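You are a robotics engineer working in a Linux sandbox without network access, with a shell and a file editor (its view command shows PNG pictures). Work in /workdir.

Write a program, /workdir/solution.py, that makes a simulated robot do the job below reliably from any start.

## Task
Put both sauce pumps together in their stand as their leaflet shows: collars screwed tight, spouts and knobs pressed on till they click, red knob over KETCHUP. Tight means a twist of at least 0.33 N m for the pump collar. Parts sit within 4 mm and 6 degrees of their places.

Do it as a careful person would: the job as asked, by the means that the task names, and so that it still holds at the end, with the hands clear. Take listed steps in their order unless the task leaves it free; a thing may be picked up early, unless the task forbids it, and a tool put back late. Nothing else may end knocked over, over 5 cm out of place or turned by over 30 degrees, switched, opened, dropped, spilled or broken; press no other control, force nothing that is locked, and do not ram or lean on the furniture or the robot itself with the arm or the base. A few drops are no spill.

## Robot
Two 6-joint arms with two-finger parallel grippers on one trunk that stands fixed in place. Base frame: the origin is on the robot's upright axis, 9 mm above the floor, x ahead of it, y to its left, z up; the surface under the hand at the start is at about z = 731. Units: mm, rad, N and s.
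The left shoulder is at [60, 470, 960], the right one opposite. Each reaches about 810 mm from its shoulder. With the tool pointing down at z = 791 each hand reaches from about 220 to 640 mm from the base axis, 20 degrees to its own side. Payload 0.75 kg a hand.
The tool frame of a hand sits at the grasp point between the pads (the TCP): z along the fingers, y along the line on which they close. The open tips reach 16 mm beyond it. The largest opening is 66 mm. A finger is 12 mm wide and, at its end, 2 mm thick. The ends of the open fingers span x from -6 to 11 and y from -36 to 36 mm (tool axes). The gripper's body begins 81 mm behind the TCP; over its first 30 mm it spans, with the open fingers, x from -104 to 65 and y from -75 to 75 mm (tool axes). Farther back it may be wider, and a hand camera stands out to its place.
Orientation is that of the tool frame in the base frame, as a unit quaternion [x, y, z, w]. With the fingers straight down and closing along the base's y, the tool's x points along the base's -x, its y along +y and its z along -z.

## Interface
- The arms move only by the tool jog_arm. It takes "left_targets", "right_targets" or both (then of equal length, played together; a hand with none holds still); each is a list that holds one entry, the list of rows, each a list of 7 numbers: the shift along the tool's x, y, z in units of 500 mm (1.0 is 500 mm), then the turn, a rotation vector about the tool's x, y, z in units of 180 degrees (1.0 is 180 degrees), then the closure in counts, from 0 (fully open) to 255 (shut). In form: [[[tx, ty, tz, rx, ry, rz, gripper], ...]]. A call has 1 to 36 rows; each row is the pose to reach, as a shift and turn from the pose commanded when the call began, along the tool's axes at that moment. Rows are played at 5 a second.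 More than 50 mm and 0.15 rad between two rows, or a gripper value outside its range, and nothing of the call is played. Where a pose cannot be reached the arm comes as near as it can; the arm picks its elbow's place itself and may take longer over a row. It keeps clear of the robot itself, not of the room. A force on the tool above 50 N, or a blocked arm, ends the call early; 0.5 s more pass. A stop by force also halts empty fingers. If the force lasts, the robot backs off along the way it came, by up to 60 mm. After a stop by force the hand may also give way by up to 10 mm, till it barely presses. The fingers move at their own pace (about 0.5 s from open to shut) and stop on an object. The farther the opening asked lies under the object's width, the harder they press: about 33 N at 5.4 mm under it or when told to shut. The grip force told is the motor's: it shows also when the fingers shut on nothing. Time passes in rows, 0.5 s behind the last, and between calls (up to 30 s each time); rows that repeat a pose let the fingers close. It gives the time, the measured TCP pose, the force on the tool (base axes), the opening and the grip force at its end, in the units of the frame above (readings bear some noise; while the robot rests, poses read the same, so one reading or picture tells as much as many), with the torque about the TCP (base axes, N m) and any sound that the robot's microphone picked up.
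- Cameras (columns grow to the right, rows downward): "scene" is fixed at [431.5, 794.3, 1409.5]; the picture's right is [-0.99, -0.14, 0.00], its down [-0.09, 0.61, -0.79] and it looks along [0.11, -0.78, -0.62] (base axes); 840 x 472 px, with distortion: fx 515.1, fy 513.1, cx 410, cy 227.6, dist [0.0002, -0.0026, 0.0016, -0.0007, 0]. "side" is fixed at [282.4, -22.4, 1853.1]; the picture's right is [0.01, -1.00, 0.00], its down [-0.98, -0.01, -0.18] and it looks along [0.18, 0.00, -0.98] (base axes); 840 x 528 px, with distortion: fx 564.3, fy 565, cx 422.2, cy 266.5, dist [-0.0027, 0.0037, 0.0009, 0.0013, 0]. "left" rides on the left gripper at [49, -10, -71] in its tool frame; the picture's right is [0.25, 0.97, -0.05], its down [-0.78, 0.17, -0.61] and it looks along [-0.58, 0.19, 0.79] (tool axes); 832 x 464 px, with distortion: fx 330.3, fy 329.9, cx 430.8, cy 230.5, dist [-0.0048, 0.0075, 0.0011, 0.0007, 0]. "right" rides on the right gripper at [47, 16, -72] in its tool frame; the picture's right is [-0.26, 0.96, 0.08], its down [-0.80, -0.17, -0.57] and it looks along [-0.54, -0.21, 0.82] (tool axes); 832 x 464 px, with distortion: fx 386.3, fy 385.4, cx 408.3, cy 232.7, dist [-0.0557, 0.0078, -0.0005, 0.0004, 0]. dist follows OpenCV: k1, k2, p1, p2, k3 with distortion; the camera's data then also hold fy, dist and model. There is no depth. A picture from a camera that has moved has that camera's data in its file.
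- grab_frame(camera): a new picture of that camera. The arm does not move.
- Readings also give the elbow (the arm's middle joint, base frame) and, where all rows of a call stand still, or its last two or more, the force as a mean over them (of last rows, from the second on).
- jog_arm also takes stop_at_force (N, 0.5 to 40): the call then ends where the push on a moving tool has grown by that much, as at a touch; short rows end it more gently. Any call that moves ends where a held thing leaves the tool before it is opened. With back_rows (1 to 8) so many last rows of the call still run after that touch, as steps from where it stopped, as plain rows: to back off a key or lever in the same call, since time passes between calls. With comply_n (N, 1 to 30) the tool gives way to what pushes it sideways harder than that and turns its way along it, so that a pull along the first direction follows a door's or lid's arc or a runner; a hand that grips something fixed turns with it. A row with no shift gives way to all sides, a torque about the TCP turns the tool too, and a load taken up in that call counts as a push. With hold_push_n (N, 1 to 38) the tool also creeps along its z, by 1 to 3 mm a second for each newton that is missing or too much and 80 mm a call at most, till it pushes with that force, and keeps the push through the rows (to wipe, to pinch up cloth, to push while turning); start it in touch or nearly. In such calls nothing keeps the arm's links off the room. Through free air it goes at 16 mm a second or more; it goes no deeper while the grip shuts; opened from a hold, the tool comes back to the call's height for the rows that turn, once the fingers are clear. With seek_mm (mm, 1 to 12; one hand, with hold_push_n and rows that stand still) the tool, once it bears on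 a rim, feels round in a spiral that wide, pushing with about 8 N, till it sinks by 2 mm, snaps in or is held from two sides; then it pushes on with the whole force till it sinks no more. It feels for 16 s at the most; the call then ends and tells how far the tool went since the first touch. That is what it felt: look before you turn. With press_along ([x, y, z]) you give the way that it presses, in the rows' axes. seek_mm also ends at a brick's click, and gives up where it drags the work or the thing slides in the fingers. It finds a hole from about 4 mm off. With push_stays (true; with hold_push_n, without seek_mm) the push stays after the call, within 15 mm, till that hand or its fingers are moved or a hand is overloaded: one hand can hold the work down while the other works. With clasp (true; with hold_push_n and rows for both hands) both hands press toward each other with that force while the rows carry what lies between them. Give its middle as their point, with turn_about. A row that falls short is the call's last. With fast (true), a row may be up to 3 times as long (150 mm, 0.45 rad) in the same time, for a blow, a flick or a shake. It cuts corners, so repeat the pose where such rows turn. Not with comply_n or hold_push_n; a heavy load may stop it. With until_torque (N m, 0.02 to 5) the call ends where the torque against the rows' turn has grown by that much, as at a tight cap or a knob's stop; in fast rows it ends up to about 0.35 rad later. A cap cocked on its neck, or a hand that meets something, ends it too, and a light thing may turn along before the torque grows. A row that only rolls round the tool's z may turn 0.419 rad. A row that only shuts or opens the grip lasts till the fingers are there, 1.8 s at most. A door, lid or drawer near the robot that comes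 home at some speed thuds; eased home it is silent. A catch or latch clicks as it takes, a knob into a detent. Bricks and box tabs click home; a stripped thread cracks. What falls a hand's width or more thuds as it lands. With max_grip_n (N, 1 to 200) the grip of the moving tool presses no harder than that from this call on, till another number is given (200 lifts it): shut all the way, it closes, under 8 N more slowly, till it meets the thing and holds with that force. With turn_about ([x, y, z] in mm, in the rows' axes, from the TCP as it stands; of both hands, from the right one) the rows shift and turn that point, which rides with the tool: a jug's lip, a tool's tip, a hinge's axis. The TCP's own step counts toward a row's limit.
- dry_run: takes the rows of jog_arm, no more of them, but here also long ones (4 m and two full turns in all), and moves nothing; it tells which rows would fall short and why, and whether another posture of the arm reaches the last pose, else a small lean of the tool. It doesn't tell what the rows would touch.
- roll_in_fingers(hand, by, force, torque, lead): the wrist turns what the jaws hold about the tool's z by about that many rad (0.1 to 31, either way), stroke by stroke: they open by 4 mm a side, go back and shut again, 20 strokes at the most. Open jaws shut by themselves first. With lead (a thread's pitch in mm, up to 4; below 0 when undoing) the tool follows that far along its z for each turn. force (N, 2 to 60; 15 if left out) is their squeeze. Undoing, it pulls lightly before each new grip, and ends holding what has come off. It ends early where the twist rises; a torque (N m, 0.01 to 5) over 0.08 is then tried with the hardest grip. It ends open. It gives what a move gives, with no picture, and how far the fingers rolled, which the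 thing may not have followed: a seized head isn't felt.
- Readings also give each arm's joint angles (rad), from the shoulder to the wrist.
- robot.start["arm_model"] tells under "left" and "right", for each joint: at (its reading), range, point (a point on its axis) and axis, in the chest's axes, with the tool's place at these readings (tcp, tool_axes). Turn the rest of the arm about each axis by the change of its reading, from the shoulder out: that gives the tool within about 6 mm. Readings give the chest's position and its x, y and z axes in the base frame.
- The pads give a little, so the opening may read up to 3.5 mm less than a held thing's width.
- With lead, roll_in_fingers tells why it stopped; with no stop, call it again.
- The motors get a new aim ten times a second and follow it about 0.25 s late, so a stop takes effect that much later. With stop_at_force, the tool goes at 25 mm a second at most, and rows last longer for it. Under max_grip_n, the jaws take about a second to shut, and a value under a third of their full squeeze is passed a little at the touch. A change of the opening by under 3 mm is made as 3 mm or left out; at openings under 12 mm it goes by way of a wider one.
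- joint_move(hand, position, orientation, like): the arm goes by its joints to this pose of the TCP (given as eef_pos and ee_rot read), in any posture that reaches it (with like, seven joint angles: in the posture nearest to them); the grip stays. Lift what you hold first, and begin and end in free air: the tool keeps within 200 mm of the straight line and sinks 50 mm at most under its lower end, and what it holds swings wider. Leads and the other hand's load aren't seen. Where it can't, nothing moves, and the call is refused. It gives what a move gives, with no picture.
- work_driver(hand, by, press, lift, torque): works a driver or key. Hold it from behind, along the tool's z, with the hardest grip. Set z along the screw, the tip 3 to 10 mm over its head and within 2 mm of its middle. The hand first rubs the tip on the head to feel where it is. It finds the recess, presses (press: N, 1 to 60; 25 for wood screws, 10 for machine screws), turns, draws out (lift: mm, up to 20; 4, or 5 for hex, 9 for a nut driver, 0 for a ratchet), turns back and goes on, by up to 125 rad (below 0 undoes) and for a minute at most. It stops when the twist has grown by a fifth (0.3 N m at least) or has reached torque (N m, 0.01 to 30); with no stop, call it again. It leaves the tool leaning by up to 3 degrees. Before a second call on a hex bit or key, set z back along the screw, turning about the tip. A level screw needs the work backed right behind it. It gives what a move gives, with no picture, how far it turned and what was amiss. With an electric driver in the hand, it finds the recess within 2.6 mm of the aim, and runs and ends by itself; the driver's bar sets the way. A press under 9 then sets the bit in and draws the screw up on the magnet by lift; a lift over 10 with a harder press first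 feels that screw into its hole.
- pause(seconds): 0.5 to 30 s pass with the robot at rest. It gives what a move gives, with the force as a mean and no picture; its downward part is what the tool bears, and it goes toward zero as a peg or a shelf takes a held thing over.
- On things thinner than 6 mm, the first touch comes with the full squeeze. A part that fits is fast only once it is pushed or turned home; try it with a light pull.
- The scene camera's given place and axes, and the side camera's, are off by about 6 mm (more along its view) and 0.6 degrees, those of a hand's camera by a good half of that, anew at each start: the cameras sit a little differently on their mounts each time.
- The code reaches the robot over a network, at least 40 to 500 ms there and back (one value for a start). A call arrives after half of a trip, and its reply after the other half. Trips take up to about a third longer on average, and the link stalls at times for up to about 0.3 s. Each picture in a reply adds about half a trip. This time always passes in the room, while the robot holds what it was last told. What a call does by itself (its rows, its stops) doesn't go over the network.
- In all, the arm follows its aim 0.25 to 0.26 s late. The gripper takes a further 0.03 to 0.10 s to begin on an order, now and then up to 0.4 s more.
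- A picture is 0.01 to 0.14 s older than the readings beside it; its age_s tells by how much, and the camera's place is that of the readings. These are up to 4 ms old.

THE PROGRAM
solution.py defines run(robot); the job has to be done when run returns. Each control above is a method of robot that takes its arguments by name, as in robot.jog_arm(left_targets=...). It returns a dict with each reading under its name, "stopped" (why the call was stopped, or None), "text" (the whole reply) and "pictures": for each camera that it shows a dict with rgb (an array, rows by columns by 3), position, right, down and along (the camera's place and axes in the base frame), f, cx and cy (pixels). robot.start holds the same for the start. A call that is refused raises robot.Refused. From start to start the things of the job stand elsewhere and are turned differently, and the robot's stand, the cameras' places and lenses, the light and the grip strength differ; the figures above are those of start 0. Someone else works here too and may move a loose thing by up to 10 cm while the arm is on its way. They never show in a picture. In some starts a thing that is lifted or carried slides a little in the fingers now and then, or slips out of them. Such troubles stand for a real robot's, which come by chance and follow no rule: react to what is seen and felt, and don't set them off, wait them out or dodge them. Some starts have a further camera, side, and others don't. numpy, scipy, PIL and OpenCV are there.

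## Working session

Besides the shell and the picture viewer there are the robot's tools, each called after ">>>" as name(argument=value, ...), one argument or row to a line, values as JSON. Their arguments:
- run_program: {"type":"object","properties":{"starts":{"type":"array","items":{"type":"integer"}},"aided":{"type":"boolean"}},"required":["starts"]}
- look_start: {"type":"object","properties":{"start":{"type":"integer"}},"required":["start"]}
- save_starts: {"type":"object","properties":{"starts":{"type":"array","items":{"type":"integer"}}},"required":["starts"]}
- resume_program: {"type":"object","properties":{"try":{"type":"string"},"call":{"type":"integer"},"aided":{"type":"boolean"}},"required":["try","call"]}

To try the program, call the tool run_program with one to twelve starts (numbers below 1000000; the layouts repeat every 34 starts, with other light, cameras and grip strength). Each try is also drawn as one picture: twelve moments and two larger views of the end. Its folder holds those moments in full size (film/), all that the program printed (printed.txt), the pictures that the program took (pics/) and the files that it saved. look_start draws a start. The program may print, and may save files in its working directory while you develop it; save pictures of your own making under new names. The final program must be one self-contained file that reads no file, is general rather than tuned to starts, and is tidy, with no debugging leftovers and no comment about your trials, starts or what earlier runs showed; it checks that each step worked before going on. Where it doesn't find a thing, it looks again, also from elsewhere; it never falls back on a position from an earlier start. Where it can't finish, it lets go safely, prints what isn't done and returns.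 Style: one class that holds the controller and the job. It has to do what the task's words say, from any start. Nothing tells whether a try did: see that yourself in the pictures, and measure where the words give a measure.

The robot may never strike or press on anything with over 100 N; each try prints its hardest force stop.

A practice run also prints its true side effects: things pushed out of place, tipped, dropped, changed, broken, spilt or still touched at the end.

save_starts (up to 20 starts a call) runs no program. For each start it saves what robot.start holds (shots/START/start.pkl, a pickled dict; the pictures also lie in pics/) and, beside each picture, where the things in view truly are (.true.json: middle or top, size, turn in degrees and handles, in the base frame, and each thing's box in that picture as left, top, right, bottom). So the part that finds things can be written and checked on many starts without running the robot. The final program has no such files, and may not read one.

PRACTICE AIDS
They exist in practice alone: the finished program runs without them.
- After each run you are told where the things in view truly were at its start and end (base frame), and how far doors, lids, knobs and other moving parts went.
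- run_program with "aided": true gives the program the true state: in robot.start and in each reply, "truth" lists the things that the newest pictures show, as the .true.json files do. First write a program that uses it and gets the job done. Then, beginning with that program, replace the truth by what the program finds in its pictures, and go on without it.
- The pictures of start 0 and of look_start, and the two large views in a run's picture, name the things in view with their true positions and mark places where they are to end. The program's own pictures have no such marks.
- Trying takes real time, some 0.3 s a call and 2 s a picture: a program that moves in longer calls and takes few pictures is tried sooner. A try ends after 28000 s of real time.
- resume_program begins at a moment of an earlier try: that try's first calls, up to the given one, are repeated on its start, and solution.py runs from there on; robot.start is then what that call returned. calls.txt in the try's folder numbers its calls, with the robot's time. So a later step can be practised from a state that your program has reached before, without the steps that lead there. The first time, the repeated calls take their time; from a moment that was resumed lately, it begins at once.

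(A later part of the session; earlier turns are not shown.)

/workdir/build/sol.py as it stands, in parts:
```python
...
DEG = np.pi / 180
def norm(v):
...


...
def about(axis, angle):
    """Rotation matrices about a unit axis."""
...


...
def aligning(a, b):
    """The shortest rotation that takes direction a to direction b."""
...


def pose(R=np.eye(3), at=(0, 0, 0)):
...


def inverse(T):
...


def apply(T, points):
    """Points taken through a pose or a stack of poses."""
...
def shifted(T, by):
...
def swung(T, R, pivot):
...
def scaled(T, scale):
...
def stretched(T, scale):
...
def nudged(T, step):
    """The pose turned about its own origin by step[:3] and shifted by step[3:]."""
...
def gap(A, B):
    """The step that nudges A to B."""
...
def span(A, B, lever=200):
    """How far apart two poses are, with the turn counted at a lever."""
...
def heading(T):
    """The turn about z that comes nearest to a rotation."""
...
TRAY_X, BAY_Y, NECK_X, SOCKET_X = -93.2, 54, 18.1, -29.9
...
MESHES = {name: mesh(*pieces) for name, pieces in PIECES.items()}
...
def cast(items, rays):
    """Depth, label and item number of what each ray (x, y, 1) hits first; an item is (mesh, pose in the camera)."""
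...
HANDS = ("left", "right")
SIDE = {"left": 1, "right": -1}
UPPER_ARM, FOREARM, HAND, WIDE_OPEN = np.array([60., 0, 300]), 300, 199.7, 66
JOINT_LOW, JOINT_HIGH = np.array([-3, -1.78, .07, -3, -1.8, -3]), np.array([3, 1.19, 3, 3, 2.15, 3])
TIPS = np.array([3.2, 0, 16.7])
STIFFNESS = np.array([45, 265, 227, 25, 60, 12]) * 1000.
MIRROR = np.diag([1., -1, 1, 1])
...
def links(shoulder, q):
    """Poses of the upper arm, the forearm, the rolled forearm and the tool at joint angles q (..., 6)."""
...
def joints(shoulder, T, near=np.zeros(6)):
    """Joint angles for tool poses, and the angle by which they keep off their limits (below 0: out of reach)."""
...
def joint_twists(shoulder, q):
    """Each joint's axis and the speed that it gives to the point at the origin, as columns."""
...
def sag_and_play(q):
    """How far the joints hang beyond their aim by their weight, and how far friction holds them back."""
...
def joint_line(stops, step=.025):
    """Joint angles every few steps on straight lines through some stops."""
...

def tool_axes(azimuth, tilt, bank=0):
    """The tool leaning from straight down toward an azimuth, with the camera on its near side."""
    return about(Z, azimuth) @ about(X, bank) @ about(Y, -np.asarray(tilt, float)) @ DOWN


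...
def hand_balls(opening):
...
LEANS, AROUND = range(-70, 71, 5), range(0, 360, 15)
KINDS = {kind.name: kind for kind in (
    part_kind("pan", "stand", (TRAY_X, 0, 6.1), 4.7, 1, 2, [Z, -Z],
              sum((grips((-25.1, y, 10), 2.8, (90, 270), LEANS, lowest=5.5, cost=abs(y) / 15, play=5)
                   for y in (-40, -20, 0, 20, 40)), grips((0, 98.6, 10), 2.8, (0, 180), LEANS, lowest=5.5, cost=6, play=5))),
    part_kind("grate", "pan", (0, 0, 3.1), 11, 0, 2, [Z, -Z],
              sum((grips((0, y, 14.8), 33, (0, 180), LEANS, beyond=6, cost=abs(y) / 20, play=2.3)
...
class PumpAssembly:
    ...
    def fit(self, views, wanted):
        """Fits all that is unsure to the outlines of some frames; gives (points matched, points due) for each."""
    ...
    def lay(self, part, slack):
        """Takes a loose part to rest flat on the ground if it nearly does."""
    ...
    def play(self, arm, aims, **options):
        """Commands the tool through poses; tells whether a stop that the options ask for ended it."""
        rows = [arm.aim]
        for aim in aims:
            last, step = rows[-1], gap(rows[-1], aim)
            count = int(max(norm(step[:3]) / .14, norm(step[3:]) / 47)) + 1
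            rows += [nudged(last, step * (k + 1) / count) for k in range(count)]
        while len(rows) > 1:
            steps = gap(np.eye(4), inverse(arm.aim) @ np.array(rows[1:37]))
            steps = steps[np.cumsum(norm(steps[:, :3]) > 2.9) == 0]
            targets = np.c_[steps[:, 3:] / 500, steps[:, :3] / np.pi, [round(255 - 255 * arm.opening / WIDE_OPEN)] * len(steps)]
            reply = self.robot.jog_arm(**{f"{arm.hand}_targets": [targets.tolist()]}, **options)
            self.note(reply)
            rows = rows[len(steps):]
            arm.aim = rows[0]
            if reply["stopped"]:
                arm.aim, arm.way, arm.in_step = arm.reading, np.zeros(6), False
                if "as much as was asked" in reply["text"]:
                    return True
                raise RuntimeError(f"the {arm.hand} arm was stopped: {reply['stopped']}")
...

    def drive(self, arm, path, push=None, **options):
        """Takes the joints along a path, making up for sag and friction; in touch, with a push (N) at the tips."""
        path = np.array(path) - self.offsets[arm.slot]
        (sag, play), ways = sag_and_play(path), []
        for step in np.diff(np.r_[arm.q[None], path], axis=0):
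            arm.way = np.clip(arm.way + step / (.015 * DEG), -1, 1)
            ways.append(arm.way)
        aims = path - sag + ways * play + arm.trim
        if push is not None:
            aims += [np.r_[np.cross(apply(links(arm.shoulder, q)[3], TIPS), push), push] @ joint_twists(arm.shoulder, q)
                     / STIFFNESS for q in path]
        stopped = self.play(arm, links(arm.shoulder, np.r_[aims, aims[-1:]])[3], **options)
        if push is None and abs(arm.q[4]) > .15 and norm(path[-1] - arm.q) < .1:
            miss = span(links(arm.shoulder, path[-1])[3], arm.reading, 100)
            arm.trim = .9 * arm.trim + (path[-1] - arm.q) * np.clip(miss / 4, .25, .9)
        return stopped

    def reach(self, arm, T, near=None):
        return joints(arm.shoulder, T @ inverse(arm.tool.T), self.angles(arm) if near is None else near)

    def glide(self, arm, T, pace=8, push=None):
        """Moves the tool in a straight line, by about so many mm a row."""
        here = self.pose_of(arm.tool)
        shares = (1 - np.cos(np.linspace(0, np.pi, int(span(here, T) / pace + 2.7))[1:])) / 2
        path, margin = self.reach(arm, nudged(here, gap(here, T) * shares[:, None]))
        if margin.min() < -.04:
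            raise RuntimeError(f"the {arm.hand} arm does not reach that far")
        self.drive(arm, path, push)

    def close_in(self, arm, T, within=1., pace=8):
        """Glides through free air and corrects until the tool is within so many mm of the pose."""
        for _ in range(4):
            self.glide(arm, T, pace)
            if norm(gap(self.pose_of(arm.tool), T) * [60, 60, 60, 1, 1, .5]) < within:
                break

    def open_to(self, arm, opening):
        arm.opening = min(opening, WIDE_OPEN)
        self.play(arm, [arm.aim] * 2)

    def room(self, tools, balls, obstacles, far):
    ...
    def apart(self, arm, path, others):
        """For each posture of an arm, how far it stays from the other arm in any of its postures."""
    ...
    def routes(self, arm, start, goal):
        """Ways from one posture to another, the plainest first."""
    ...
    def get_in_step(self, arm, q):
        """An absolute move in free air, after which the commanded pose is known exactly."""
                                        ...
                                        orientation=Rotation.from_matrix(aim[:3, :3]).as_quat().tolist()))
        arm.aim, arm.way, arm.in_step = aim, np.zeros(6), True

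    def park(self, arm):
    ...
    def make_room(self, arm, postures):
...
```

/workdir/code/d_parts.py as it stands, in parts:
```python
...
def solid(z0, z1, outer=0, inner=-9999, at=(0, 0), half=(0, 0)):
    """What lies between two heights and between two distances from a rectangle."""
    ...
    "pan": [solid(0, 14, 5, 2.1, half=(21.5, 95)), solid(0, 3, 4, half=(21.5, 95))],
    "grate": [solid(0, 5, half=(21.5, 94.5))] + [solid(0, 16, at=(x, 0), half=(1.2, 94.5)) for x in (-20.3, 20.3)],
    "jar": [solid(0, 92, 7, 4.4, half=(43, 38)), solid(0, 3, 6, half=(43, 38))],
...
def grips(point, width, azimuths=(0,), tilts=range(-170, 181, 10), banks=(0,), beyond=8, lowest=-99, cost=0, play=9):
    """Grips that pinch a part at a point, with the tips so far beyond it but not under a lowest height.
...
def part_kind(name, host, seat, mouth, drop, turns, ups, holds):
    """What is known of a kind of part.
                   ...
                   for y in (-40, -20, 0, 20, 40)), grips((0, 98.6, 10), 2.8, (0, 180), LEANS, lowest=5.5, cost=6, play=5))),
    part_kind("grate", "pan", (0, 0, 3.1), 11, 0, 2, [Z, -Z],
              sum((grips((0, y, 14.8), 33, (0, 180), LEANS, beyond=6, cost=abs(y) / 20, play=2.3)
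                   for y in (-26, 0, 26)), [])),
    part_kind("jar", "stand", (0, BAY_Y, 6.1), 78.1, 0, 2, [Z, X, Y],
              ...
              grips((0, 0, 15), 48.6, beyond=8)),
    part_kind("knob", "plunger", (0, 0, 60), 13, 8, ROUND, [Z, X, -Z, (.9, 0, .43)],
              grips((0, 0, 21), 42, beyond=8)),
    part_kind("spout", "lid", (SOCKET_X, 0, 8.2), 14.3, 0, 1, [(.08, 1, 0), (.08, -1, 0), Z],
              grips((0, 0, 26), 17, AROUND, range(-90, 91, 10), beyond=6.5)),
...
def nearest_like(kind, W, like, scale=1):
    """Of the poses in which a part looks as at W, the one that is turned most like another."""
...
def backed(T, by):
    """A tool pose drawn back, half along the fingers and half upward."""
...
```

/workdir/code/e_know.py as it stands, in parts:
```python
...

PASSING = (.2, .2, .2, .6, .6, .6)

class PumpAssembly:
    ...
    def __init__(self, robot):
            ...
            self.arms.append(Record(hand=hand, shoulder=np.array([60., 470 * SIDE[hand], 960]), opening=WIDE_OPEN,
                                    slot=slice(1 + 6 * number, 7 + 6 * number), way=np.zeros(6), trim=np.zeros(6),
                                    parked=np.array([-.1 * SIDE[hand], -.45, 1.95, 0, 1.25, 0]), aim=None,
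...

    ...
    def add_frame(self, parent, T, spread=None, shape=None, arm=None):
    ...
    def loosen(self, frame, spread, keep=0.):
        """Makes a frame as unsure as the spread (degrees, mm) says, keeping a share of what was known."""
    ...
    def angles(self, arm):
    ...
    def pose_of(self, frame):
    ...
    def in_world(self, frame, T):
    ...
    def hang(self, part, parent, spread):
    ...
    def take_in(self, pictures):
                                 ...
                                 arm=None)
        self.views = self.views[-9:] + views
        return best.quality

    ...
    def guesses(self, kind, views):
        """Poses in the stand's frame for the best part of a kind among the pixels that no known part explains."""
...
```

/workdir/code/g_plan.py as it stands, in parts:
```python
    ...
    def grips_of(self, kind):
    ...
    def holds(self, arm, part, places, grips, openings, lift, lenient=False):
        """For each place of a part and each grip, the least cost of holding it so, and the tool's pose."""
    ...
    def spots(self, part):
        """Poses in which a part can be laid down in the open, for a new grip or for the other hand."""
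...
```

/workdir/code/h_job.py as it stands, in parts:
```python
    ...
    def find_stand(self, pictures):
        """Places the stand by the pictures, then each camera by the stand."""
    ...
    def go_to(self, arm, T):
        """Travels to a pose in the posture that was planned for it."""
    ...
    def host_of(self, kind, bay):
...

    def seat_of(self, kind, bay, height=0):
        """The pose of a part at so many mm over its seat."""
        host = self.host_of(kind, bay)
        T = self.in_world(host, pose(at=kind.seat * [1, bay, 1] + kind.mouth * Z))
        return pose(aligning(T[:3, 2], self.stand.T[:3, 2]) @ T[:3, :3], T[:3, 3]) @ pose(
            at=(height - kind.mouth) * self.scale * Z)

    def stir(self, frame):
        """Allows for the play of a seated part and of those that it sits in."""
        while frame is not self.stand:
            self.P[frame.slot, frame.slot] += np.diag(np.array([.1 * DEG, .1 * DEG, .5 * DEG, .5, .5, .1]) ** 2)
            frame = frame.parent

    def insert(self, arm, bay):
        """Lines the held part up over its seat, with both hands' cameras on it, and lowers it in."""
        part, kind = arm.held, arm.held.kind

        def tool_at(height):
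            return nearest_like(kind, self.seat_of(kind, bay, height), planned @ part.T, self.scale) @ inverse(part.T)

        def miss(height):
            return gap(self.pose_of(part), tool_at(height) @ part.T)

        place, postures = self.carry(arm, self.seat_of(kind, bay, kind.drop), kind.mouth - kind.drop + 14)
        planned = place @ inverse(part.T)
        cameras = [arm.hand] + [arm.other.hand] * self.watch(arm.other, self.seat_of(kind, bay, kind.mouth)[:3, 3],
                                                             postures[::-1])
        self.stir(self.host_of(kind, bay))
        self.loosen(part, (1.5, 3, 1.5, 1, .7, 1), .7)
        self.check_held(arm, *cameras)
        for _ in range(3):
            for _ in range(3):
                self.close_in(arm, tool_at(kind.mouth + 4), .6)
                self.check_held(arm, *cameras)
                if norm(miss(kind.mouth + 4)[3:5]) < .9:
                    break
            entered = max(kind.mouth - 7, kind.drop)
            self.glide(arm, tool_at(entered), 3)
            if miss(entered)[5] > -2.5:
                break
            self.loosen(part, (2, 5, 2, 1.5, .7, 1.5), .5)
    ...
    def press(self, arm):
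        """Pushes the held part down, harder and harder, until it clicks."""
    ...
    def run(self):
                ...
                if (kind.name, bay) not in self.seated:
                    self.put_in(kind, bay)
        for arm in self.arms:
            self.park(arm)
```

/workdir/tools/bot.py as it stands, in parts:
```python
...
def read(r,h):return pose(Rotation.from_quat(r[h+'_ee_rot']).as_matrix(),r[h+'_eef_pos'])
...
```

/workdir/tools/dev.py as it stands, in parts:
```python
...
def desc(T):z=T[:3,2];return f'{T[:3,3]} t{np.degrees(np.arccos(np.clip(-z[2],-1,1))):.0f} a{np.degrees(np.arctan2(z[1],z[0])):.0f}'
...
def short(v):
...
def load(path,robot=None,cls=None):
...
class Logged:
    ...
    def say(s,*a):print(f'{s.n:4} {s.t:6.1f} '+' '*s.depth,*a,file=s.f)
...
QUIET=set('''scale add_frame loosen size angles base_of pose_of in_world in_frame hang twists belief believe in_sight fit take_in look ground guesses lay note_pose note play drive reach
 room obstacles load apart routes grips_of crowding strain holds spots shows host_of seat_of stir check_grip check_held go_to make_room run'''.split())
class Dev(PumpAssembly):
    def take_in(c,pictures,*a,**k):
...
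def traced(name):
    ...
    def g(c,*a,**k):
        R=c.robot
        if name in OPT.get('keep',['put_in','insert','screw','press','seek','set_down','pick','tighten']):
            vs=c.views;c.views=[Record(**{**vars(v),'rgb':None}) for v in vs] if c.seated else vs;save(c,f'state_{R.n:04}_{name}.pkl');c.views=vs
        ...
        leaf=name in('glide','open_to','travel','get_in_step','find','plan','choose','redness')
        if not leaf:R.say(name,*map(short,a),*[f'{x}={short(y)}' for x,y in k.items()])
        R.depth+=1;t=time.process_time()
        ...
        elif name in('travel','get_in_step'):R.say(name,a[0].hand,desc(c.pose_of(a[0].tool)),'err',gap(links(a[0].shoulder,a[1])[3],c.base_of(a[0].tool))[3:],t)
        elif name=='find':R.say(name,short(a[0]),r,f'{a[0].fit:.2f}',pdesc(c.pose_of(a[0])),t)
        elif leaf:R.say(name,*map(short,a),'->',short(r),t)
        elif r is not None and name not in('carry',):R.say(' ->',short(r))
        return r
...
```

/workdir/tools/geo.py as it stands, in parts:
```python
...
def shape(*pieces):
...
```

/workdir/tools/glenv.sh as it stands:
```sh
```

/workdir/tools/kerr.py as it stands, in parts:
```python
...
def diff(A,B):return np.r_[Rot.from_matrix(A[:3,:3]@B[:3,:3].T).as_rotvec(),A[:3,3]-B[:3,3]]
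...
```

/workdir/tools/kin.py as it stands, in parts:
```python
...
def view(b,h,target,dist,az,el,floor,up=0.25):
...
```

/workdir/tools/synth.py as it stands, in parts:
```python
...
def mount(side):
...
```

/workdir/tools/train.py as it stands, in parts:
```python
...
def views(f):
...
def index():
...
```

View /workdir/v/b.png

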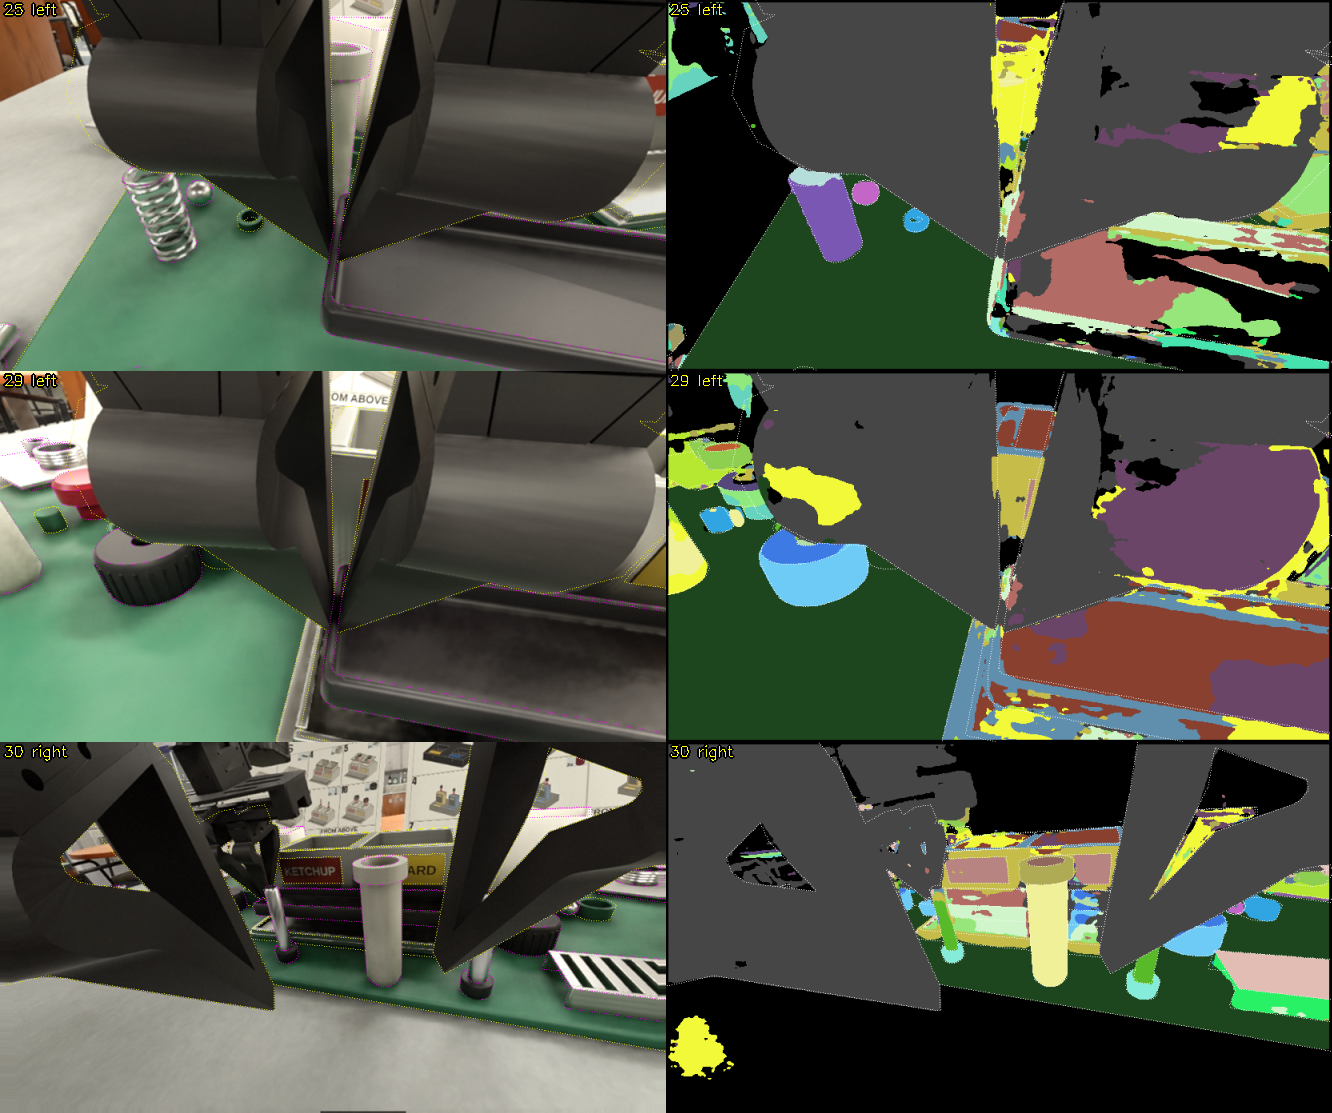

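View /workdir/v/a.png

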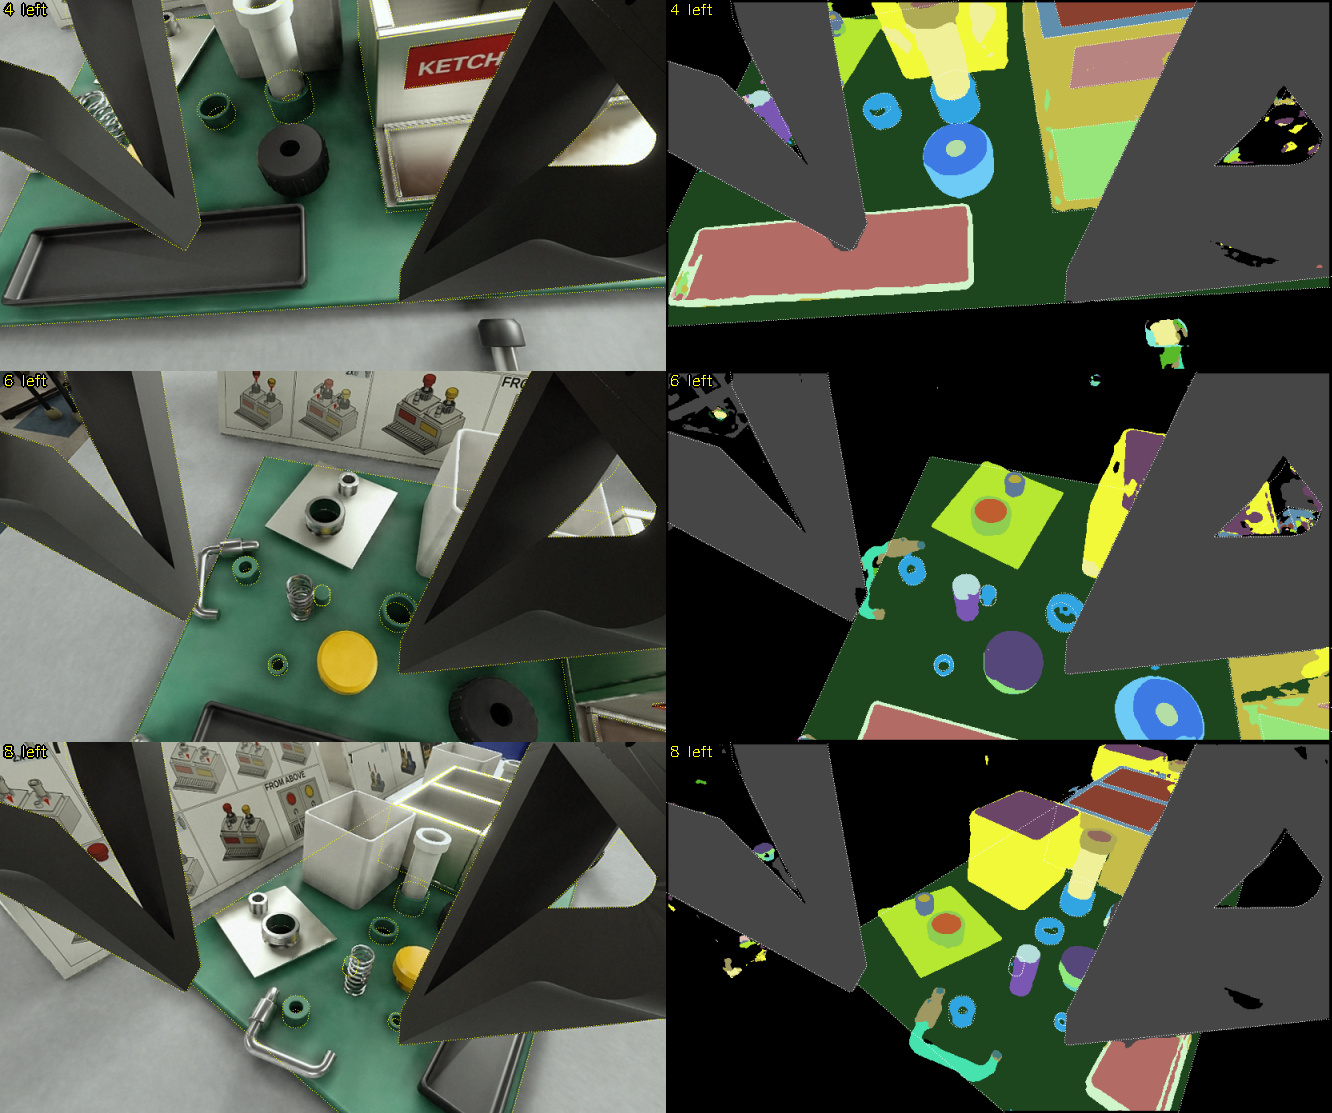

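```bash
cd /workdir && python - <<'E'
import re
def sub(path,old,new,count=1):
    s=open(path).read();assert old in s,(path,old[:60]);open(path,'w').write(s.replace(old,new,count))
def method(path,name,new):
    s=open(path).read();i=s.index(f'    def {name}(');m=re.search(r'\n\n(?=    def |    # ---|    @|\ndef |\Z)|\n\Z',s[i:]);open(path,'w').write(s[:i]+new.strip('\n')+s[i+m.start():])
open('tools/ed.py','w').write('''import re,glob
def where(t):
    f=[p for p in sorted(glob.glob('/workdir/code/*.py')) if t in open(p).read()];assert len(f)==1,(t[:70],f);return f[0]
def sub(old,new):
    path=where(old);s=open(path).read();assert s.count(old)==1,(s.count(old),old[:60]);open(path,'w').write(s.replace(old,new))
def span_of(name):
    path=where(f'    def {name}(self');s=open(path).read();i=s.index(f'    def {name}(self');m=re.search(r'\\n\\n(?=    def |    # ---|    @|\\ndef |\\Z)|\\n\\Z',s[i:]);return path,s,i,i+m.start()
def put(new,after=None):
    """Replaces each method in the text, or adds it after the one before it."""
    for text in re.split(r'\\n\\n(?=    def \\w+\\(self)',new.strip('\\n')):
        name=re.match(r'    def (\\w+)',text)[1]
        try:path,s,i,j=span_of(name);s=s[:i]+text+s[j:]
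        except AssertionError:path,s,i,j=span_of(after);s=s[:j]+'\\n\\n'+text+s[j:]
        open(path,'w').write(s);after=name
def drop(name):
    path,s,i,j=span_of(name);open(path,'w').write(s[:i]+s[j+2:])
''')
E
echo 'export PYTHONPATH=/workdir/tools:/workdir/build' >> tools/env.sh; . tools/env.sh
python - <<'E'
from ed import *
sub('''sum((grips((0, y, 14.8), 33, (0, 180), LEANS, beyond=6, cost=abs(y) / 20, play=2.3)
                   for y in (-26, 0, 26)), [])),''','''sum((grips((0, y, 13), 43, (90, 270), LEANS, lowest=8, cost=abs(y) / 10) for y in (-40, -20, 0, 20, 40)), [])),''')
sub('part_kind("grate", "pan", (0, 0, 3.1), 11, 0,','part_kind("grate", "pan", (0, 0, 3.1), 11, 5.5,')
sub('''[solid(0, 5, half=(21.5, 94.5))] + [solid(0, 16, at=(x, 0), half=(1.2, 94.5)) for x in (-20.3, 20.3)]''','[solid(0, 16, half=(21.5, 94.5))]')
sub('''slot=slice(1 + 6 * number, 7 + 6 * number), way=np.zeros(6), trim=np.zeros(6),''','''slot=slice(1 + 6 * number, 7 + 6 * number), trim=np.zeros(6),''')
sub('arm.aim, arm.way, arm.in_step = arm.reading, np.zeros(6), False','arm.aim, arm.in_step = arm.reading, False')
sub('arm.aim, arm.way, arm.in_step = aim, np.zeros(6), True','arm.aim, arm.in_step = aim, True')
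sub('STIFFNESS = np','LEAST_MOVE = np.array([.035, .035, .05, .12, .08, .2]) * DEG\nSTIFFNESS = np')
put('''
    def drive(self, arm, path, push=None, **options):
        """Takes the joints along a path, making up for sag and friction; in touch, with a push (N) at the tips."""
        path = np.array(path) - self.offsets[arm.slot]
        (sag, play), steps, ways = sag_and_play(path), np.diff(np.r_[arm.q[None], path], axis=0), [np.zeros(6)]
        moving = np.abs(steps).sum(0) > LEAST_MOVE
        for step in steps:
            ways.append(np.clip(ways[-1] + 2 * step / LEAST_MOVE, -1, 1) * moving)
        aims = path - sag + ways[1:] * play + arm.trim
        if push is not None:
            aims += [np.r_[np.cross(apply(links(arm.shoulder, q)[3], TIPS), push), push] @ joint_twists(arm.shoulder, q)
                     / STIFFNESS for q in path]
        stopped = self.play(arm, links(arm.shoulder, np.r_[aims, aims[-1:]])[3], **options)
        if push is None and abs(arm.q[4]) > .15 and span(links(arm.shoulder, path[-1])[3], arm.reading, 100) < 4:
            arm.trim = np.clip(.9 * arm.trim + .3 * (path[-1] - arm.q) * moving, -.25 * DEG, .25 * DEG)
        return stopped

    def glide(self, arm, T, pace=10, push=None, **options):
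        """Moves the tool in a straight line, by about so many mm a row; gives the step that is then missing."""
        here = self.pose_of(arm.tool)
        shares = (1 - np.cos(np.linspace(0, np.pi, int(span(here, T) / pace + 2.7))[1:])) / 2
        path = self.reach(arm, nudged(here, gap(here, T) * shares[:, None]))[0].clip(JOINT_LOW - .06, JOINT_HIGH + .06)
        if span(links(arm.shoulder, path[-1])[3] @ arm.tool.T, T) > 1 + span(here, T) / 8:
            raise RuntimeError(f"the {arm.hand} arm does not reach that far")
        self.drive(arm, path, push, **options)
        return gap(self.pose_of(arm.tool), T)

    def close_in(self, arm, T, within=1., pace=10):
        """Glides and corrects until the tool is within so many mm of the pose; tells whether the way was free."""
        for _ in range(4):
            missing = self.glide(arm, T, pace)
            if norm(missing[3:]) > 4.5 or norm(missing * [60, 60, 60, 1, 1, .5]) < within:
                break
        return norm(missing[3:]) < 3.5

    def travel(self, arm, goal):
        """Takes an arm to a posture on a way that keeps clear of everything; the other arm makes room."""
        start, balls, obstacles, best = self.angles(arm), self.load(arm), self.obstacles(), (-np.inf,)
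        if norm(goal - start) < .01:
            return
        for stops in self.routes(arm, start, goal):
            path = joint_line(stops, .018)
            tools = links(arm.shoulder, path)[3]
            room, way = self.room(tools, balls, obstacles, 30).min(0), np.r_[0, np.cumsum(span(tools[1:], tools[:-1], 100))]
            need = np.minimum(min(room[0], 8) - 2 + .2 * way, min(room[-1], 8) - 2 + .2 * (way[-1] - way)).clip(None, 28)
            best = max(best, ((room - need).min(), path, tools, room), key=lambda found: found[0])
            if best[0] >= 0:
                break
        _, path, tools, room = best
        if room.min() < min(room[0], room[-1], 5) - 2:
            raise RuntimeError(f"the {arm.hand} arm finds no free way")
        gaps = self.apart(arm, path, [self.angles(arm.other)])
        if gaps.min() < min(gaps[0] - 3, 15) and goal is not arm.parked:
            self.park(arm.other)
        steps = np.maximum(span(tools[1:], tools[:-1], 335), 200 * np.abs(np.diff(path, axis=0)).max(1))
        way = np.cumsum(steps) - steps / 2
        pace = np.minimum(5 * np.sqrt(np.minimum(way, steps.sum() - way)), 5 + 1.3 * np.minimum(room[1:], room[:-1]).clip(0))
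        rows = np.r_[0, np.cumsum(steps / pace)]
        marks = np.linspace(0, rows[-1], int(rows[-1]) + 2)[1:]
        self.drive(arm, np.transpose([np.interp(marks, rows, angles) for angles in path.T]))
        if not arm.in_step:
            self.get_in_step(arm, self.angles(arm))

    def watch(self, arm, point, others=(), rise=30, nearest=170):
        """Puts a hand where its camera sees a point from about so many degrees above, clear of the other's postures."""
        radial, others = np.arctan2(*(point - arm.shoulder)[1::-1]), [*others, self.angles(arm.other)]
        aside, above, distance = (grid.ravel() for grid in np.meshgrid(
            np.arange(-60, 61, 15), np.arange(15, 76, 10), nearest + np.array([0, 40, 90, 160])))
        R = tool_axes(radial + aside * DEG, (52 - above) * DEG)
        eyes = point - R @ arm.mount[:3, 2] * distance[:, None]
        postures, margin = self.reach(arm, pose(R, eyes - R @ arm.mount[:3, 3]), np.zeros(6))
        cost = np.abs(aside) / 40 + np.abs(above - rise) / 15 + distance / 60 + 99 * (margin < .03)
        arm.opening, tools = WIDE_OPEN, links(arm.shoulder, postures)[3]
        cost += 99 * (self.room(tools, self.load(arm), self.obstacles(), 30).min(0) < 28)
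        cost += (99 if len(others) > 1 else 2) * (self.apart(arm, postures, others) < 18)
        ring = point + 14 * np.array([X, Y, -X, -Y, 0 * Z])
        bodies = [(MESHES[shape], scaled(W, size)) for shape, W, size in self.obstacles() if shape in MESHES]
        bodies += [(MESHES["finger"], self.pose_of(finger)) for finger in arm.other.fingers]
        for k in np.argsort(cost)[:30]:
            to_camera = inverse(tools[k] @ arm.mount)
            points = apply(to_camera, ring)
            cost[k] += (cast([(shape, to_camera @ W) for shape, W in bodies], points / points[:, 2:])[0]
                        < points[:, 2] - 30).sum() + self.random.random() / 2 - 9
        if cost.min() > 50:
            return False
        self.travel(arm, postures[cost.argmin()])
        return True

    def look(self, *cameras):
        """Takes pictures in; a loose part that does not show at its place is followed if it plainly shows nearby."""
        self.take_in({name: self.robot.grab_frame(camera=name)["pictures"][name] for name in cameras})
        for part in self.parts:
            if part.parent is self.stand and part.bay is None and part.fit is not None and part.fit < .2:
                was = part.T
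                if not (self.find(part, self.views[-len(cameras):]) > .45 and norm((part.T - was)[:3, 3]) < 150):
                    part.T, part.known, part.fit = was, True, 0
                    self.lay(part, 1.5)

    def find(self, part, views):
        """Seeks a part in some views; tells how well it fits there."""
        part.known, part.parent, tries = False, self.stand, [(0, part.T)]
        for T in self.guesses(part.kind, views):
            part.T, part.known = T, True
            self.loosen(part, (5, 5, 6, 3, 3, 2.5))
            matched, due = self.fit(views, [part])[part.number]
            if matched > .3 * (due + 15):
                tries.append((matched / (due + 15), part.T))
        part.fit, part.T = max(tries, key=lambda found: found[0])
        part.known = part.fit > 0
        self.lay(part, 1.5)
        return part.fit

    def look_round(self, arm):
        """Takes views of a hand's side of the table."""
        for x, y in ((-170, 70), (10, 190), (-160, 300), (-20, 380)):
            if self.watch(arm, apply(self.stand.T, (x, y * SIDE[arm.hand], 30)), rise=65, nearest=280):
                self.look(arm.hand)

    def survey(self):
        """Finds the stand and all the parts."""
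        if not self.find_stand(self.robot.start["pictures"]):
            raise RuntimeError("the stand is not to be seen")
        for arm in self.arms:
            self.get_in_step(arm, self.angles(arm))
        for arm in self.arms:
            self.look_round(arm)
        for kind in sorted(KINDS.values(), key=lambda kind: -kind.shape.radius):
            for _ in kind.bays:
                part = self.add_frame(self.stand, np.eye(4), np.zeros(6), kind.name)
                part.kind, part.bay = kind, None
                self.parts.append(part)
                self.find(part, self.views)

    def seek(self, part):
        """Looks for a part that is not where it was: first round that place, then all over the table."""
        place = self.pose_of(part)[:3, 3]
        arms, part.known, self.views = sorted(self.arms, key=lambda arm: norm(place - arm.shoulder)), False, []
        self.look(*(name for name in self.cameras if name not in HANDS))
        if self.watch(arms[0], place, rise=65, nearest=300):
            self.look(arms[0].hand)
        for arm in arms + [None]:
            if self.find(part, self.views) > .45 or not arm:
                return
            self.look_round(arm)

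    def shows(self, part):
        return part.fit is None or part.fit > SHOWS

    def pick(self, arm, part, number):
        """Takes a part with one of its grips and lifts it."""
        kind, grip, opening = part.kind, self.grips_of(part.kind)[number], part.kind.openings[[number]]
        planned = self.holds(arm, part, self.pose_of(part)[None], grip[None], opening, 35)[1][0, 0]
        arm.opening, arm.release, arm.grasp = opening[0] * self.scale, opening, kind.widths[number] * self.scale
        self.make_room(arm, self.reach(arm, planned[None], np.zeros(6))[0])
        self.go_to(arm, backed(planned, 45))
        for back in (16, 0):
            self.lay(part, 1 + back / 8)
            self.look(arm.hand)
            tool = nearest_like(kind, self.pose_of(part), planned @ inverse(grip), self.scale) @ grip
            part.known = self.shows(part)
            if not part.known or span(tool, planned, 50) > 9:
                raise RuntimeError(f"the {kind.name} has moved")
            if not self.close_in(arm, backed(tool, back), 1.3 + back / 20):
                raise RuntimeError(f"the way to the {kind.name} is blocked")
        slip = gap(np.eye(4), inverse(self.pose_of(arm.tool)) @ tool) * [0, 1, 0, 1, 0, 1]
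        self.open_to(arm, 0)
        arm.held, part.parent, part.T = part, arm.tool, nudged(np.eye(4), slip) @ inverse(grip)
        self.loosen(part, (2, 5, 2, 1.5, .7, 1.5))
        self.check_grip(arm)
        self.glide(arm, shifted(tool, 35 * Z))
        self.check_held(arm, arm.hand)

    def grips_well(self, arm):
        return max(arm.grasp - 5, .6) < arm.width < arm.grasp + 3

    def check_grip(self, arm):
        if not self.grips_well(arm):
            raise RuntimeError(f"the {arm.held.kind.name} is not in the grip")

    def check_held(self, arm, *cameras):
        self.check_grip(arm)
        self.look(*cameras)

    def let_go(self, arm, parent):
        """Opens the hand and draws it back."""
        part, arm.held = arm.held, None
        self.hang(part, parent, (3, 3, 3, 2, 2, 2))
        self.open_to(arm, arm.release[0] * self.scale)
        self.glide(arm, backed(self.pose_of(arm.tool), 42))

    def carry(self, arm, places, height):
        """Takes the held part to so many mm over the best of some places; gives its pose there and the arm's postures."""
        part = arm.held
        costs, tools = self.holds(arm, part, places, inverse(part.T)[None], arm.release, height, lenient=True)
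        if not np.isfinite(costs.min()):
            raise RuntimeError(f"the {part.kind.name} sits badly in the hand")
        tool = tools[costs.argmin(), 0]
        postures = self.reach(arm, shifted(tool, np.outer([height, height / 2, 0], Z)), np.zeros(6))[0]
        self.make_room(arm, postures)
        self.travel(arm, postures[0])
        return tool @ part.T, postures

    def set_down(self, arm, spots):
        part = arm.held
        spot = self.carry(arm, spots, 30)[0]
        self.loosen(part, (1.5, 3, 1.5, 1, .7, 1), .7)
        self.check_held(arm, arm.hand)
        self.close_in(arm, nearest_like(part.kind, spot, self.pose_of(part), self.scale) @ inverse(part.T), 2, 6)
        self.let_go(arm, self.stand)
        self.look(arm.hand)
        part.known = self.shows(part)
        self.lay(part, 1)

    def recover(self):
        """After trouble, draws the hands out of tight places and gives up what they no longer hold."""
        for arm in self.arms:
            part, here = arm.held, self.pose_of(arm.tool)
            if part and not self.grips_well(arm):
                self.let_go(arm, self.stand)
                part.T, part.known = shifted(part.T, -part.T[2, 3] * Z), False
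            elif self.room(here[None], self.load(arm), self.obstacles(), 10).min() < 8:
                self.glide(arm, shifted(here, 20 * Z) if part else backed(here, 35))
''',after='set_down')
sub('self.views[-9:] + views','self.views[-11:] + views')
sub('PASSING = (','SHOWS = .15\nPASSING = (')
put('''
    def seat_of(self, kind, bay, height=0):
        """The pose of a part at so many mm over its seat; high up, a collar goes by the top of the plunger."""
        T = self.in_world(self.host_of(kind, bay), pose(at=kind.seat * [1, bay, 1] + kind.mouth * Z))
        T = pose(aligning(T[:3, 2], self.stand.T[:3, 2]) @ T[:3, :3], T[:3, 3])
        aside = np.zeros(3)
        if kind.name == "collar":
            top = self.in_world(self.seated["plunger", bay], pose(at=73 * Z))
            aside = (inverse(T) @ top)[:3, 3] * [1, 1, 0] * np.interp(height, [26, 38], [0, 1])
        return T @ pose(at=aside + (height - kind.mouth) * self.scale * Z)

    def insert(self, arm, bay):
        """Lines the held part up over its seat, with both hands' cameras on it, and lowers it in."""
        part, kind = arm.held, arm.held.kind

        def tool_at(height):
            return nearest_like(kind, self.seat_of(kind, bay, height), planned @ part.T, self.scale) @ inverse(part.T)

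        def miss(height):
            return gap(self.pose_of(part), tool_at(height) @ part.T)

        place, postures = self.carry(arm, self.seat_of(kind, bay, kind.drop)[None], kind.mouth - kind.drop + 14)
        planned = place @ inverse(part.T)
        cameras = [arm.hand] + [arm.other.hand] * self.watch(arm.other, self.seat_of(kind, bay, kind.mouth)[:3, 3],
                                                             postures, 30 if bay else 55)
        self.stir(self.host_of(kind, bay))
        self.loosen(part, (1.5, 3, 1.5, 1, .7, 1), .7)
        self.check_held(arm, *cameras)
        for mouth in (46, 23) if kind.name == "collar" else (kind.mouth,):
            for _ in range(3):
                for _ in range(3):
                    self.close_in(arm, tool_at(mouth + 4), .9)
                    self.check_held(arm, *cameras)
                    if norm(miss(mouth + 4)[3:5]) < 1.1:
                        break
                entered = max(mouth - 6, kind.drop)
                self.glide(arm, tool_at(entered), 3)
                if miss(entered)[5] > -2.7:
                    break
                self.loosen(part, (2, 5, 2, 1.5, .7, 1.5), .5)
            else:
                raise RuntimeError(f"the {kind.name} does not go in")
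        self.close_in(arm, tool_at(kind.drop), 2, 7)
        self.check_held(arm, *cameras)
        if kind.name in ("knob", "spout"):
            self.press(arm)
        self.let_go(arm, self.host_of(kind, bay))
        seat = pose(at=kind.seat * [1, bay, 1] + kind.drop * Z * (kind.name == "collar"))
        part.T = seat
        self.stir(part.parent)
        part.bay = bay
        self.look(*cameras)
        self.seated[kind.name, bay] = part
        return gap(seat, part.T) / ([DEG] * 3 + [1] * 3)

    def choose(self, kind, bay):
        """The loose part that goes into a bay: the nearest, or the knob in the colour of the bay's label."""
        parts = [part for part in self.parts if part.kind is kind and part.bay is None]
        for part in parts:
            if not part.known:
                self.seek(part)
        parts = [part for part in parts if part.known]
        if not parts:
            raise RuntimeError(f"no {kind.name} is to be seen")
        if kind.name == "knob":
            return max(parts, key=lambda part: part.red * (1 if bay == self.ketchup else -1))
        return max(parts, key=lambda part: part.T[1, 3] * bay)

    def advance(self, kind, bay, attempt):
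        """One step toward seating a part, from whatever the hands hold."""
        for arm in self.arms:
            if arm.held:
                return self.insert(arm, bay) if attempt % 2 else self.set_down(arm, self.spots(arm.held))
        part = self.choose(kind, bay)
        plan = self.plan(part, self.seat_of(kind, bay, kind.drop), 4 + 2 * attempt)
        if not np.isfinite(plan.cost):
            part.known = False
            raise RuntimeError(f"the {kind.name} cannot be reached")
        self.pick(plan.arm, part, plan.grip)
        return self.insert(plan.arm, bay) if plan.spot is None else self.set_down(plan.arm, plan.spot[None])

    def put_in(self, kind, bay):
        for attempt in range(8):
            try:
                self.recover()
                self.advance(kind, bay, attempt)
            except (RuntimeError, self.robot.Refused) as trouble:
                print(f"{kind.name}: {trouble}"[:90])
            if (kind.name, bay) in self.seated:
                return
        raise RuntimeError(f"a {kind.name} could not be put in")
''')
sub('part_kind("knob", "plunger", (0, 0, 60), 13, 8,','part_kind("knob", "plunger", (0, 0, 60), 13, 8,')
sub('part_kind("spout", "lid", (SOCKET_X, 0, 8.2), 14.3, 0,','part_kind("spout", "lid", (SOCKET_X, 0, 8.2), 14.3, 5,')
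s=open('/workdir/tools/dev.py').read().replace("check_grip check_held","check_grip grips_well advance recover check_held").replace("R.say(name,short(a[0]),r,f'{a[0].fit:.2f}'","R.say(name,short(a[0]),f'{a[0].fit:.2f}'").replace("if not leaf:R.say","if not leaf and name!='close_in':R.say").replace("name not in('carry',)","name not in('carry',) and not(name in('close_in','watch') and r)")
open('/workdir/tools/dev.py','w').write(s)
E
python tools/build.py; grep -n "grips_well" code/*.py; sed -n 1,40p tools/tplan.py
```

```text
1507 lines 409016 bytes
code/h_job.py:84:    def grips_well(self, arm):
code/h_job.py:88:        if not self.grips_well(arm):
code/h_job.py:129:            if part and not self.grips_well(arm):
import sys,pickle,time,numpy as np
sys.path[:0]=['/workdir/tools','/workdir/build'];import sol
from sol import *
np.set_printoptions(precision=1,suppress=True,linewidth=150)
sol.load_net=lambda:None
def desc(T):z=T[:3,2];return f'tilt {np.degrees(np.arccos(-z[2])):.0f} az {np.degrees(np.arctan2(z[1],z[0])):.0f}'
def dry(c,verbose=True):
    out=[]
    for kind in KINDS.values():
        for bay in sorted(kind.bays,key=lambda bay:bay*c.stand.T[1,3]):
            if (kind.name,bay) in c.seated:continue
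            ps=[p for p in c.parts if p.kind is kind and p.bay is None and p.known]
            if not ps:out.append((kind.name,bay,'missing'));continue
            part=max(ps,key=lambda p:p.T[1,3]*bay) if kind.name!='knob' or not hasattr(ps[0],'red') else max(ps,key=lambda p:p.red*bay)
            for attempt in range(5):
                t=time.process_time();goal=c.seat_of(kind,bay,kind.drop);p=c.plan(part,goal,4+2*attempt);t=time.process_time()-t
                if not np.isfinite(p.cost):out.append((kind.name,bay,'FAIL',part.T[:3,3].round()));verbose and print(out[-1]);break
                g=c.grips_of(kind)[[p.grip]];o=kind.openings[[p.grip]];c0,T0=c.holds(p.arm,part,c.pose_of(part)[None],g,o,35);c1,T1=c.holds(p.arm,part,(goal if p.spot is None else p.spot)[None],g,o,kind.mouth-kind.drop+14 if p.spot is None else 30)
                if attempt==0:out.append((kind.name,bay,round(p.cost,1),p.spot is not None))
                if verbose:print(f'{kind.name:8}{bay:2} {p.arm.hand:5} cost {p.cost:5.1f} {t:4.1f}s open {o[0]:.0f} from {c.pose_of(part)[:3,3]} ({c0[0,0]:.1f} {desc(T0[0,0])}) to {"goal" if p.spot is None else p.spot[:3,3]} ({c1[0,0]:.1f} {desc(T1[0,0])})',flush=True)
                if p.spot is None:break
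                part.T=c.in_frame(c.stand,p.spot)
            part.parent=c.host_of(kind,bay);part.T=pose(at=kind.seat*[1,bay,1]);part.bay=bay;c.seated[kind.name,bay]=part
    return out
if __name__=='__main__':
    import ba
    for s in pickle.load(open('/workdir/v/scenes6.pkl','rb'))[0]:
        c=PumpAssembly(Record(start=pickle.load(open(f'/workdir/shots/{s.start}/start.pkl','rb'))));c.stand.T=s.B;c.offsets[0]=np.log(s.s)
        for n,T in s.parts:
            n=n if n in KINDS else 'knob'
            part=c.add_frame(c.stand,c.in_frame(c.stand,T),np.zeros(6),n);part.kind,part.bay=KINDS[n],None;c.parts.append(part)
        print('start',s.start);dry(c)
```

```bash
cd /workdir && . tools/env.sh && python - <<'E'
from ed import *
put('''
    def trace(self, arm, tools):
        """The joint angles that take the tool on through a row of poses."""
        path = [self.angles(arm)]
        for T in tools:
            path.append(self.reach(arm, T, path[-1])[0].clip(JOINT_LOW - .06, JOINT_HIGH + .06))
        if span(links(arm.shoulder, path[-1])[3] @ arm.tool.T, tools[-1]) > 1 + span(tools[0], tools[-1]) / 8:
            raise RuntimeError(f"the {arm.hand} arm does not reach that far")
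        return path[1:]

    def glide(self, arm, T, pace=10, push=None):
        """Moves the tool in a straight line, by about so many mm a row; gives the step that is then missing."""
        here = self.pose_of(arm.tool)
        self.drive(arm, self.trace(arm, nudged(here, np.outer(eased(span(here, T) / pace), gap(here, T)))), push)
        return gap(self.pose_of(arm.tool), T)
''',after='reach')
sub('def tool_axes(','''def eased(rows):
    """The shares of a way that a few more than so many rows cover, starting and ending slowly."""
    return (1 - np.cos(np.linspace(0, np.pi, int(rows + 2.7))[1:])) / 2


def tool_axes(''')
put('''
    def widest_swing(self, collar):
        """The arm, the grip and the first and last azimuth of the widest swing round a collar's axis."""
        axis, found = pose(at=self.pose_of(collar)[:3, 3]), []
        for arm, (tips, *_) in itertools.product(self.arms, grips((0, 0, 15), 0, tilts=range(20, 91, 5), beyond=11, play=0)):
            grip = stretched(tips, self.scale) @ pose(at=-TIPS)
            azimuths = np.arctan2(*(axis[:3, 3] - arm.shoulder)[1::-1]) + np.arange(70, -71, -4) * DEG
            tools = axis @ pose(about(Z, azimuths)) @ grip
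            q, margin = joints(arm.shoulder, tools, np.eye(6)[4])
            room = self.room(tools, hand_balls(60 * self.scale), self.obstacles(collar), 9).min(0)
            ends = np.flatnonzero(np.diff(np.r_[False, (margin > .02) & (q[:, 4] > .2) & (room > 2), False]))
            found += [(b - a + q[a:b, 4].min(), Record(arm=arm, grip=grip, first=azimuths[a], last=azimuths[b - 1]))
                      for a, b in ends.reshape(-1, 2)]
        if not found:
            raise RuntimeError("the collar cannot be reached")
        return max(found, key=lambda swing: swing[0])[1]

    def swing(self, arm, pivot, angle, pace, push=None, **options):
        """Swings the tool round an upright axis, by about so many rad a row."""
        here = self.pose_of(arm.tool)
        tools = [swung(here, about(self.stand.T[:3, 2], angle * share), pivot) for share in eased(abs(angle) / pace)]
        stopped = self.drive(arm, self.trace(arm, tools), push, **options)
        return stopped, heading(self.pose_of(arm.tool) @ inverse(here)) / DEG, arm.moment[2], arm.force

    def screw(self, collar):
        """Turns a collar down, stroke by stroke, until it is tight."""
        swing = self.widest_swing(collar)
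        arm = swing.arm

        def tool_at(azimuth):
            return pose(about(Z, azimuth), self.pose_of(collar)[:3, 3]) @ swing.grip

        posture = self.reach(arm, backed(tool_at(swing.first), 30), np.eye(6)[4])[0]
        postures = self.reach(arm, tool_at(np.linspace(swing.first, swing.last, 5)), np.eye(6)[4])[0]
        arm.opening = 60 * self.scale
        self.make_room(arm, postures)
        self.travel(arm, posture)
        for stroke in range(25):
            self.stir(collar)
            self.loosen(collar, (1, 1, 0, 1, 1, 1.5), .7)
            self.look(arm.hand)
            self.close_in(arm, tool_at(swing.first), 1.3)
            self.open_to(arm, 0)
            stopped = self.swing(arm, self.pose_of(collar)[:3, 3], swing.last - swing.first, .06, -3 * Z, until_torque=.4)[0]
            self.open_to(arm, 60 * self.scale)
            if stopped:
                break
            self.swing(arm, self.pose_of(collar)[:3, 3], swing.first - swing.last, .09)
        self.glide(arm, backed(self.pose_of(arm.tool), 42))
        self.look(arm.hand)
''',after='press')
sub('''                    self.put_in(kind, bay)
''','''                    self.put_in(kind, bay)
                    if kind.name == "collar":
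                        self.screw(self.seated[kind.name, bay])
''')
E
python tools/build.py; python - <<'E'
import dev,tplan,time
from dev import *
for r in('4','3','1','6'):
    c=load(sorted(glob.glob(f'runs/015_start{r}/state_*put_in.pkl'))[0]);c.random=np.random.default_rng(0)
    for p in c.parts:
        if not p.known:p.known=True;p.T=pose(at=(-220,0,-8))
    print(r,[(o[0],o[1],o[2] if len(o)<4 else (float(o[2]) if o[2]!='FAIL' else o[2],o[3])) for o in tplan.dry(c,False) if len(o)<4 or o[2]=='FAIL' or o[2]>14 or o[3]])
    for b in(1,-1):
        t=time.time();s=c.widest_swing(c.seated['collar',b]);print(b,s.arm.hand,desc(s.grip),s.first/DEG,s.last/DEG,time.time()-t)
E
```

```text
1569 lines 412321 bytesTraceback (most recent call last):
  File "<stdin>", line 1, in <module>
  File "/workdir/tools/dev.py", line 4, in <module>
    import sol
  File "/workdir/build/sol.py", line 13, in <module>
    import cv2
ModuleNotFoundError: No module named 'cv2'
```

```bash
cd /workdir && sed -i 's|^export PYTHONPATH=.*|export PYTHONPATH=$PYTHONPATH:/workdir/tools:/workdir/build|' tools/env.sh && . tools/env.sh && cat > tools/tdry.py <<'E'
import dev,tplan,time,sys
from dev import *
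for r in sys.argv[1:]:
  for d in sorted(glob.glob('runs/'+r.replace('_','_start')+'*'*('_' not in r))):
    c=load(sorted(glob.glob(f'{d}/state_*put_in.pkl'))[0]);c.random=np.random.default_rng(0)
    for p in c.parts:
        if not p.known:p.known=True;p.T=pose(at=(-220,0,-8))
    print(d[5:],c.stand.T[:2,3],' '.join(f'{o[0]}{o[1]:+}:{o[2]}{"*" if len(o)>3 and o[3] is True else ""}' for o in tplan.dry(c,False) if len(o)<4 or o[2]=='FAIL' or o[2]>14 or o[3]),end=' | ')
    for b in(1,-1):
        s=c.widest_swing(c.seated['collar',b]);print(s.arm.hand,desc(s.grip).split()[-2],round(s.first/DEG),round(s.last/DEG),end='; ')
    print()
E
python tools/tdry.py 015
```

```text
015_start1 [590.6 -42.6] pan+0:14.3 grate+0:FAIL lid+1:9.8* spout+1:FAIL | left t40 -22 -22; right t25 28 8; 
015_start3 [627.3 -20.2] grate+0:FAIL jar-1:23.2* lid+1:10.4* lid-1:11.1* knob-1:5.9* spout+1:FAIL | Traceback (most recent call last):
  File "/workdir/tools/tdry.py", line 10, in <module>
    s=c.widest_swing(c.seated['collar',b]);print(s.arm.hand,desc(s.grip).split()[-2],round(s.first/DEG),round(s.last/DEG),end='; ')
  File "/workdir/build/sol.py", line 1475, in widest_swing
    raise RuntimeError("the collar cannot be reached")
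RuntimeError: the collar cannot be reached
```

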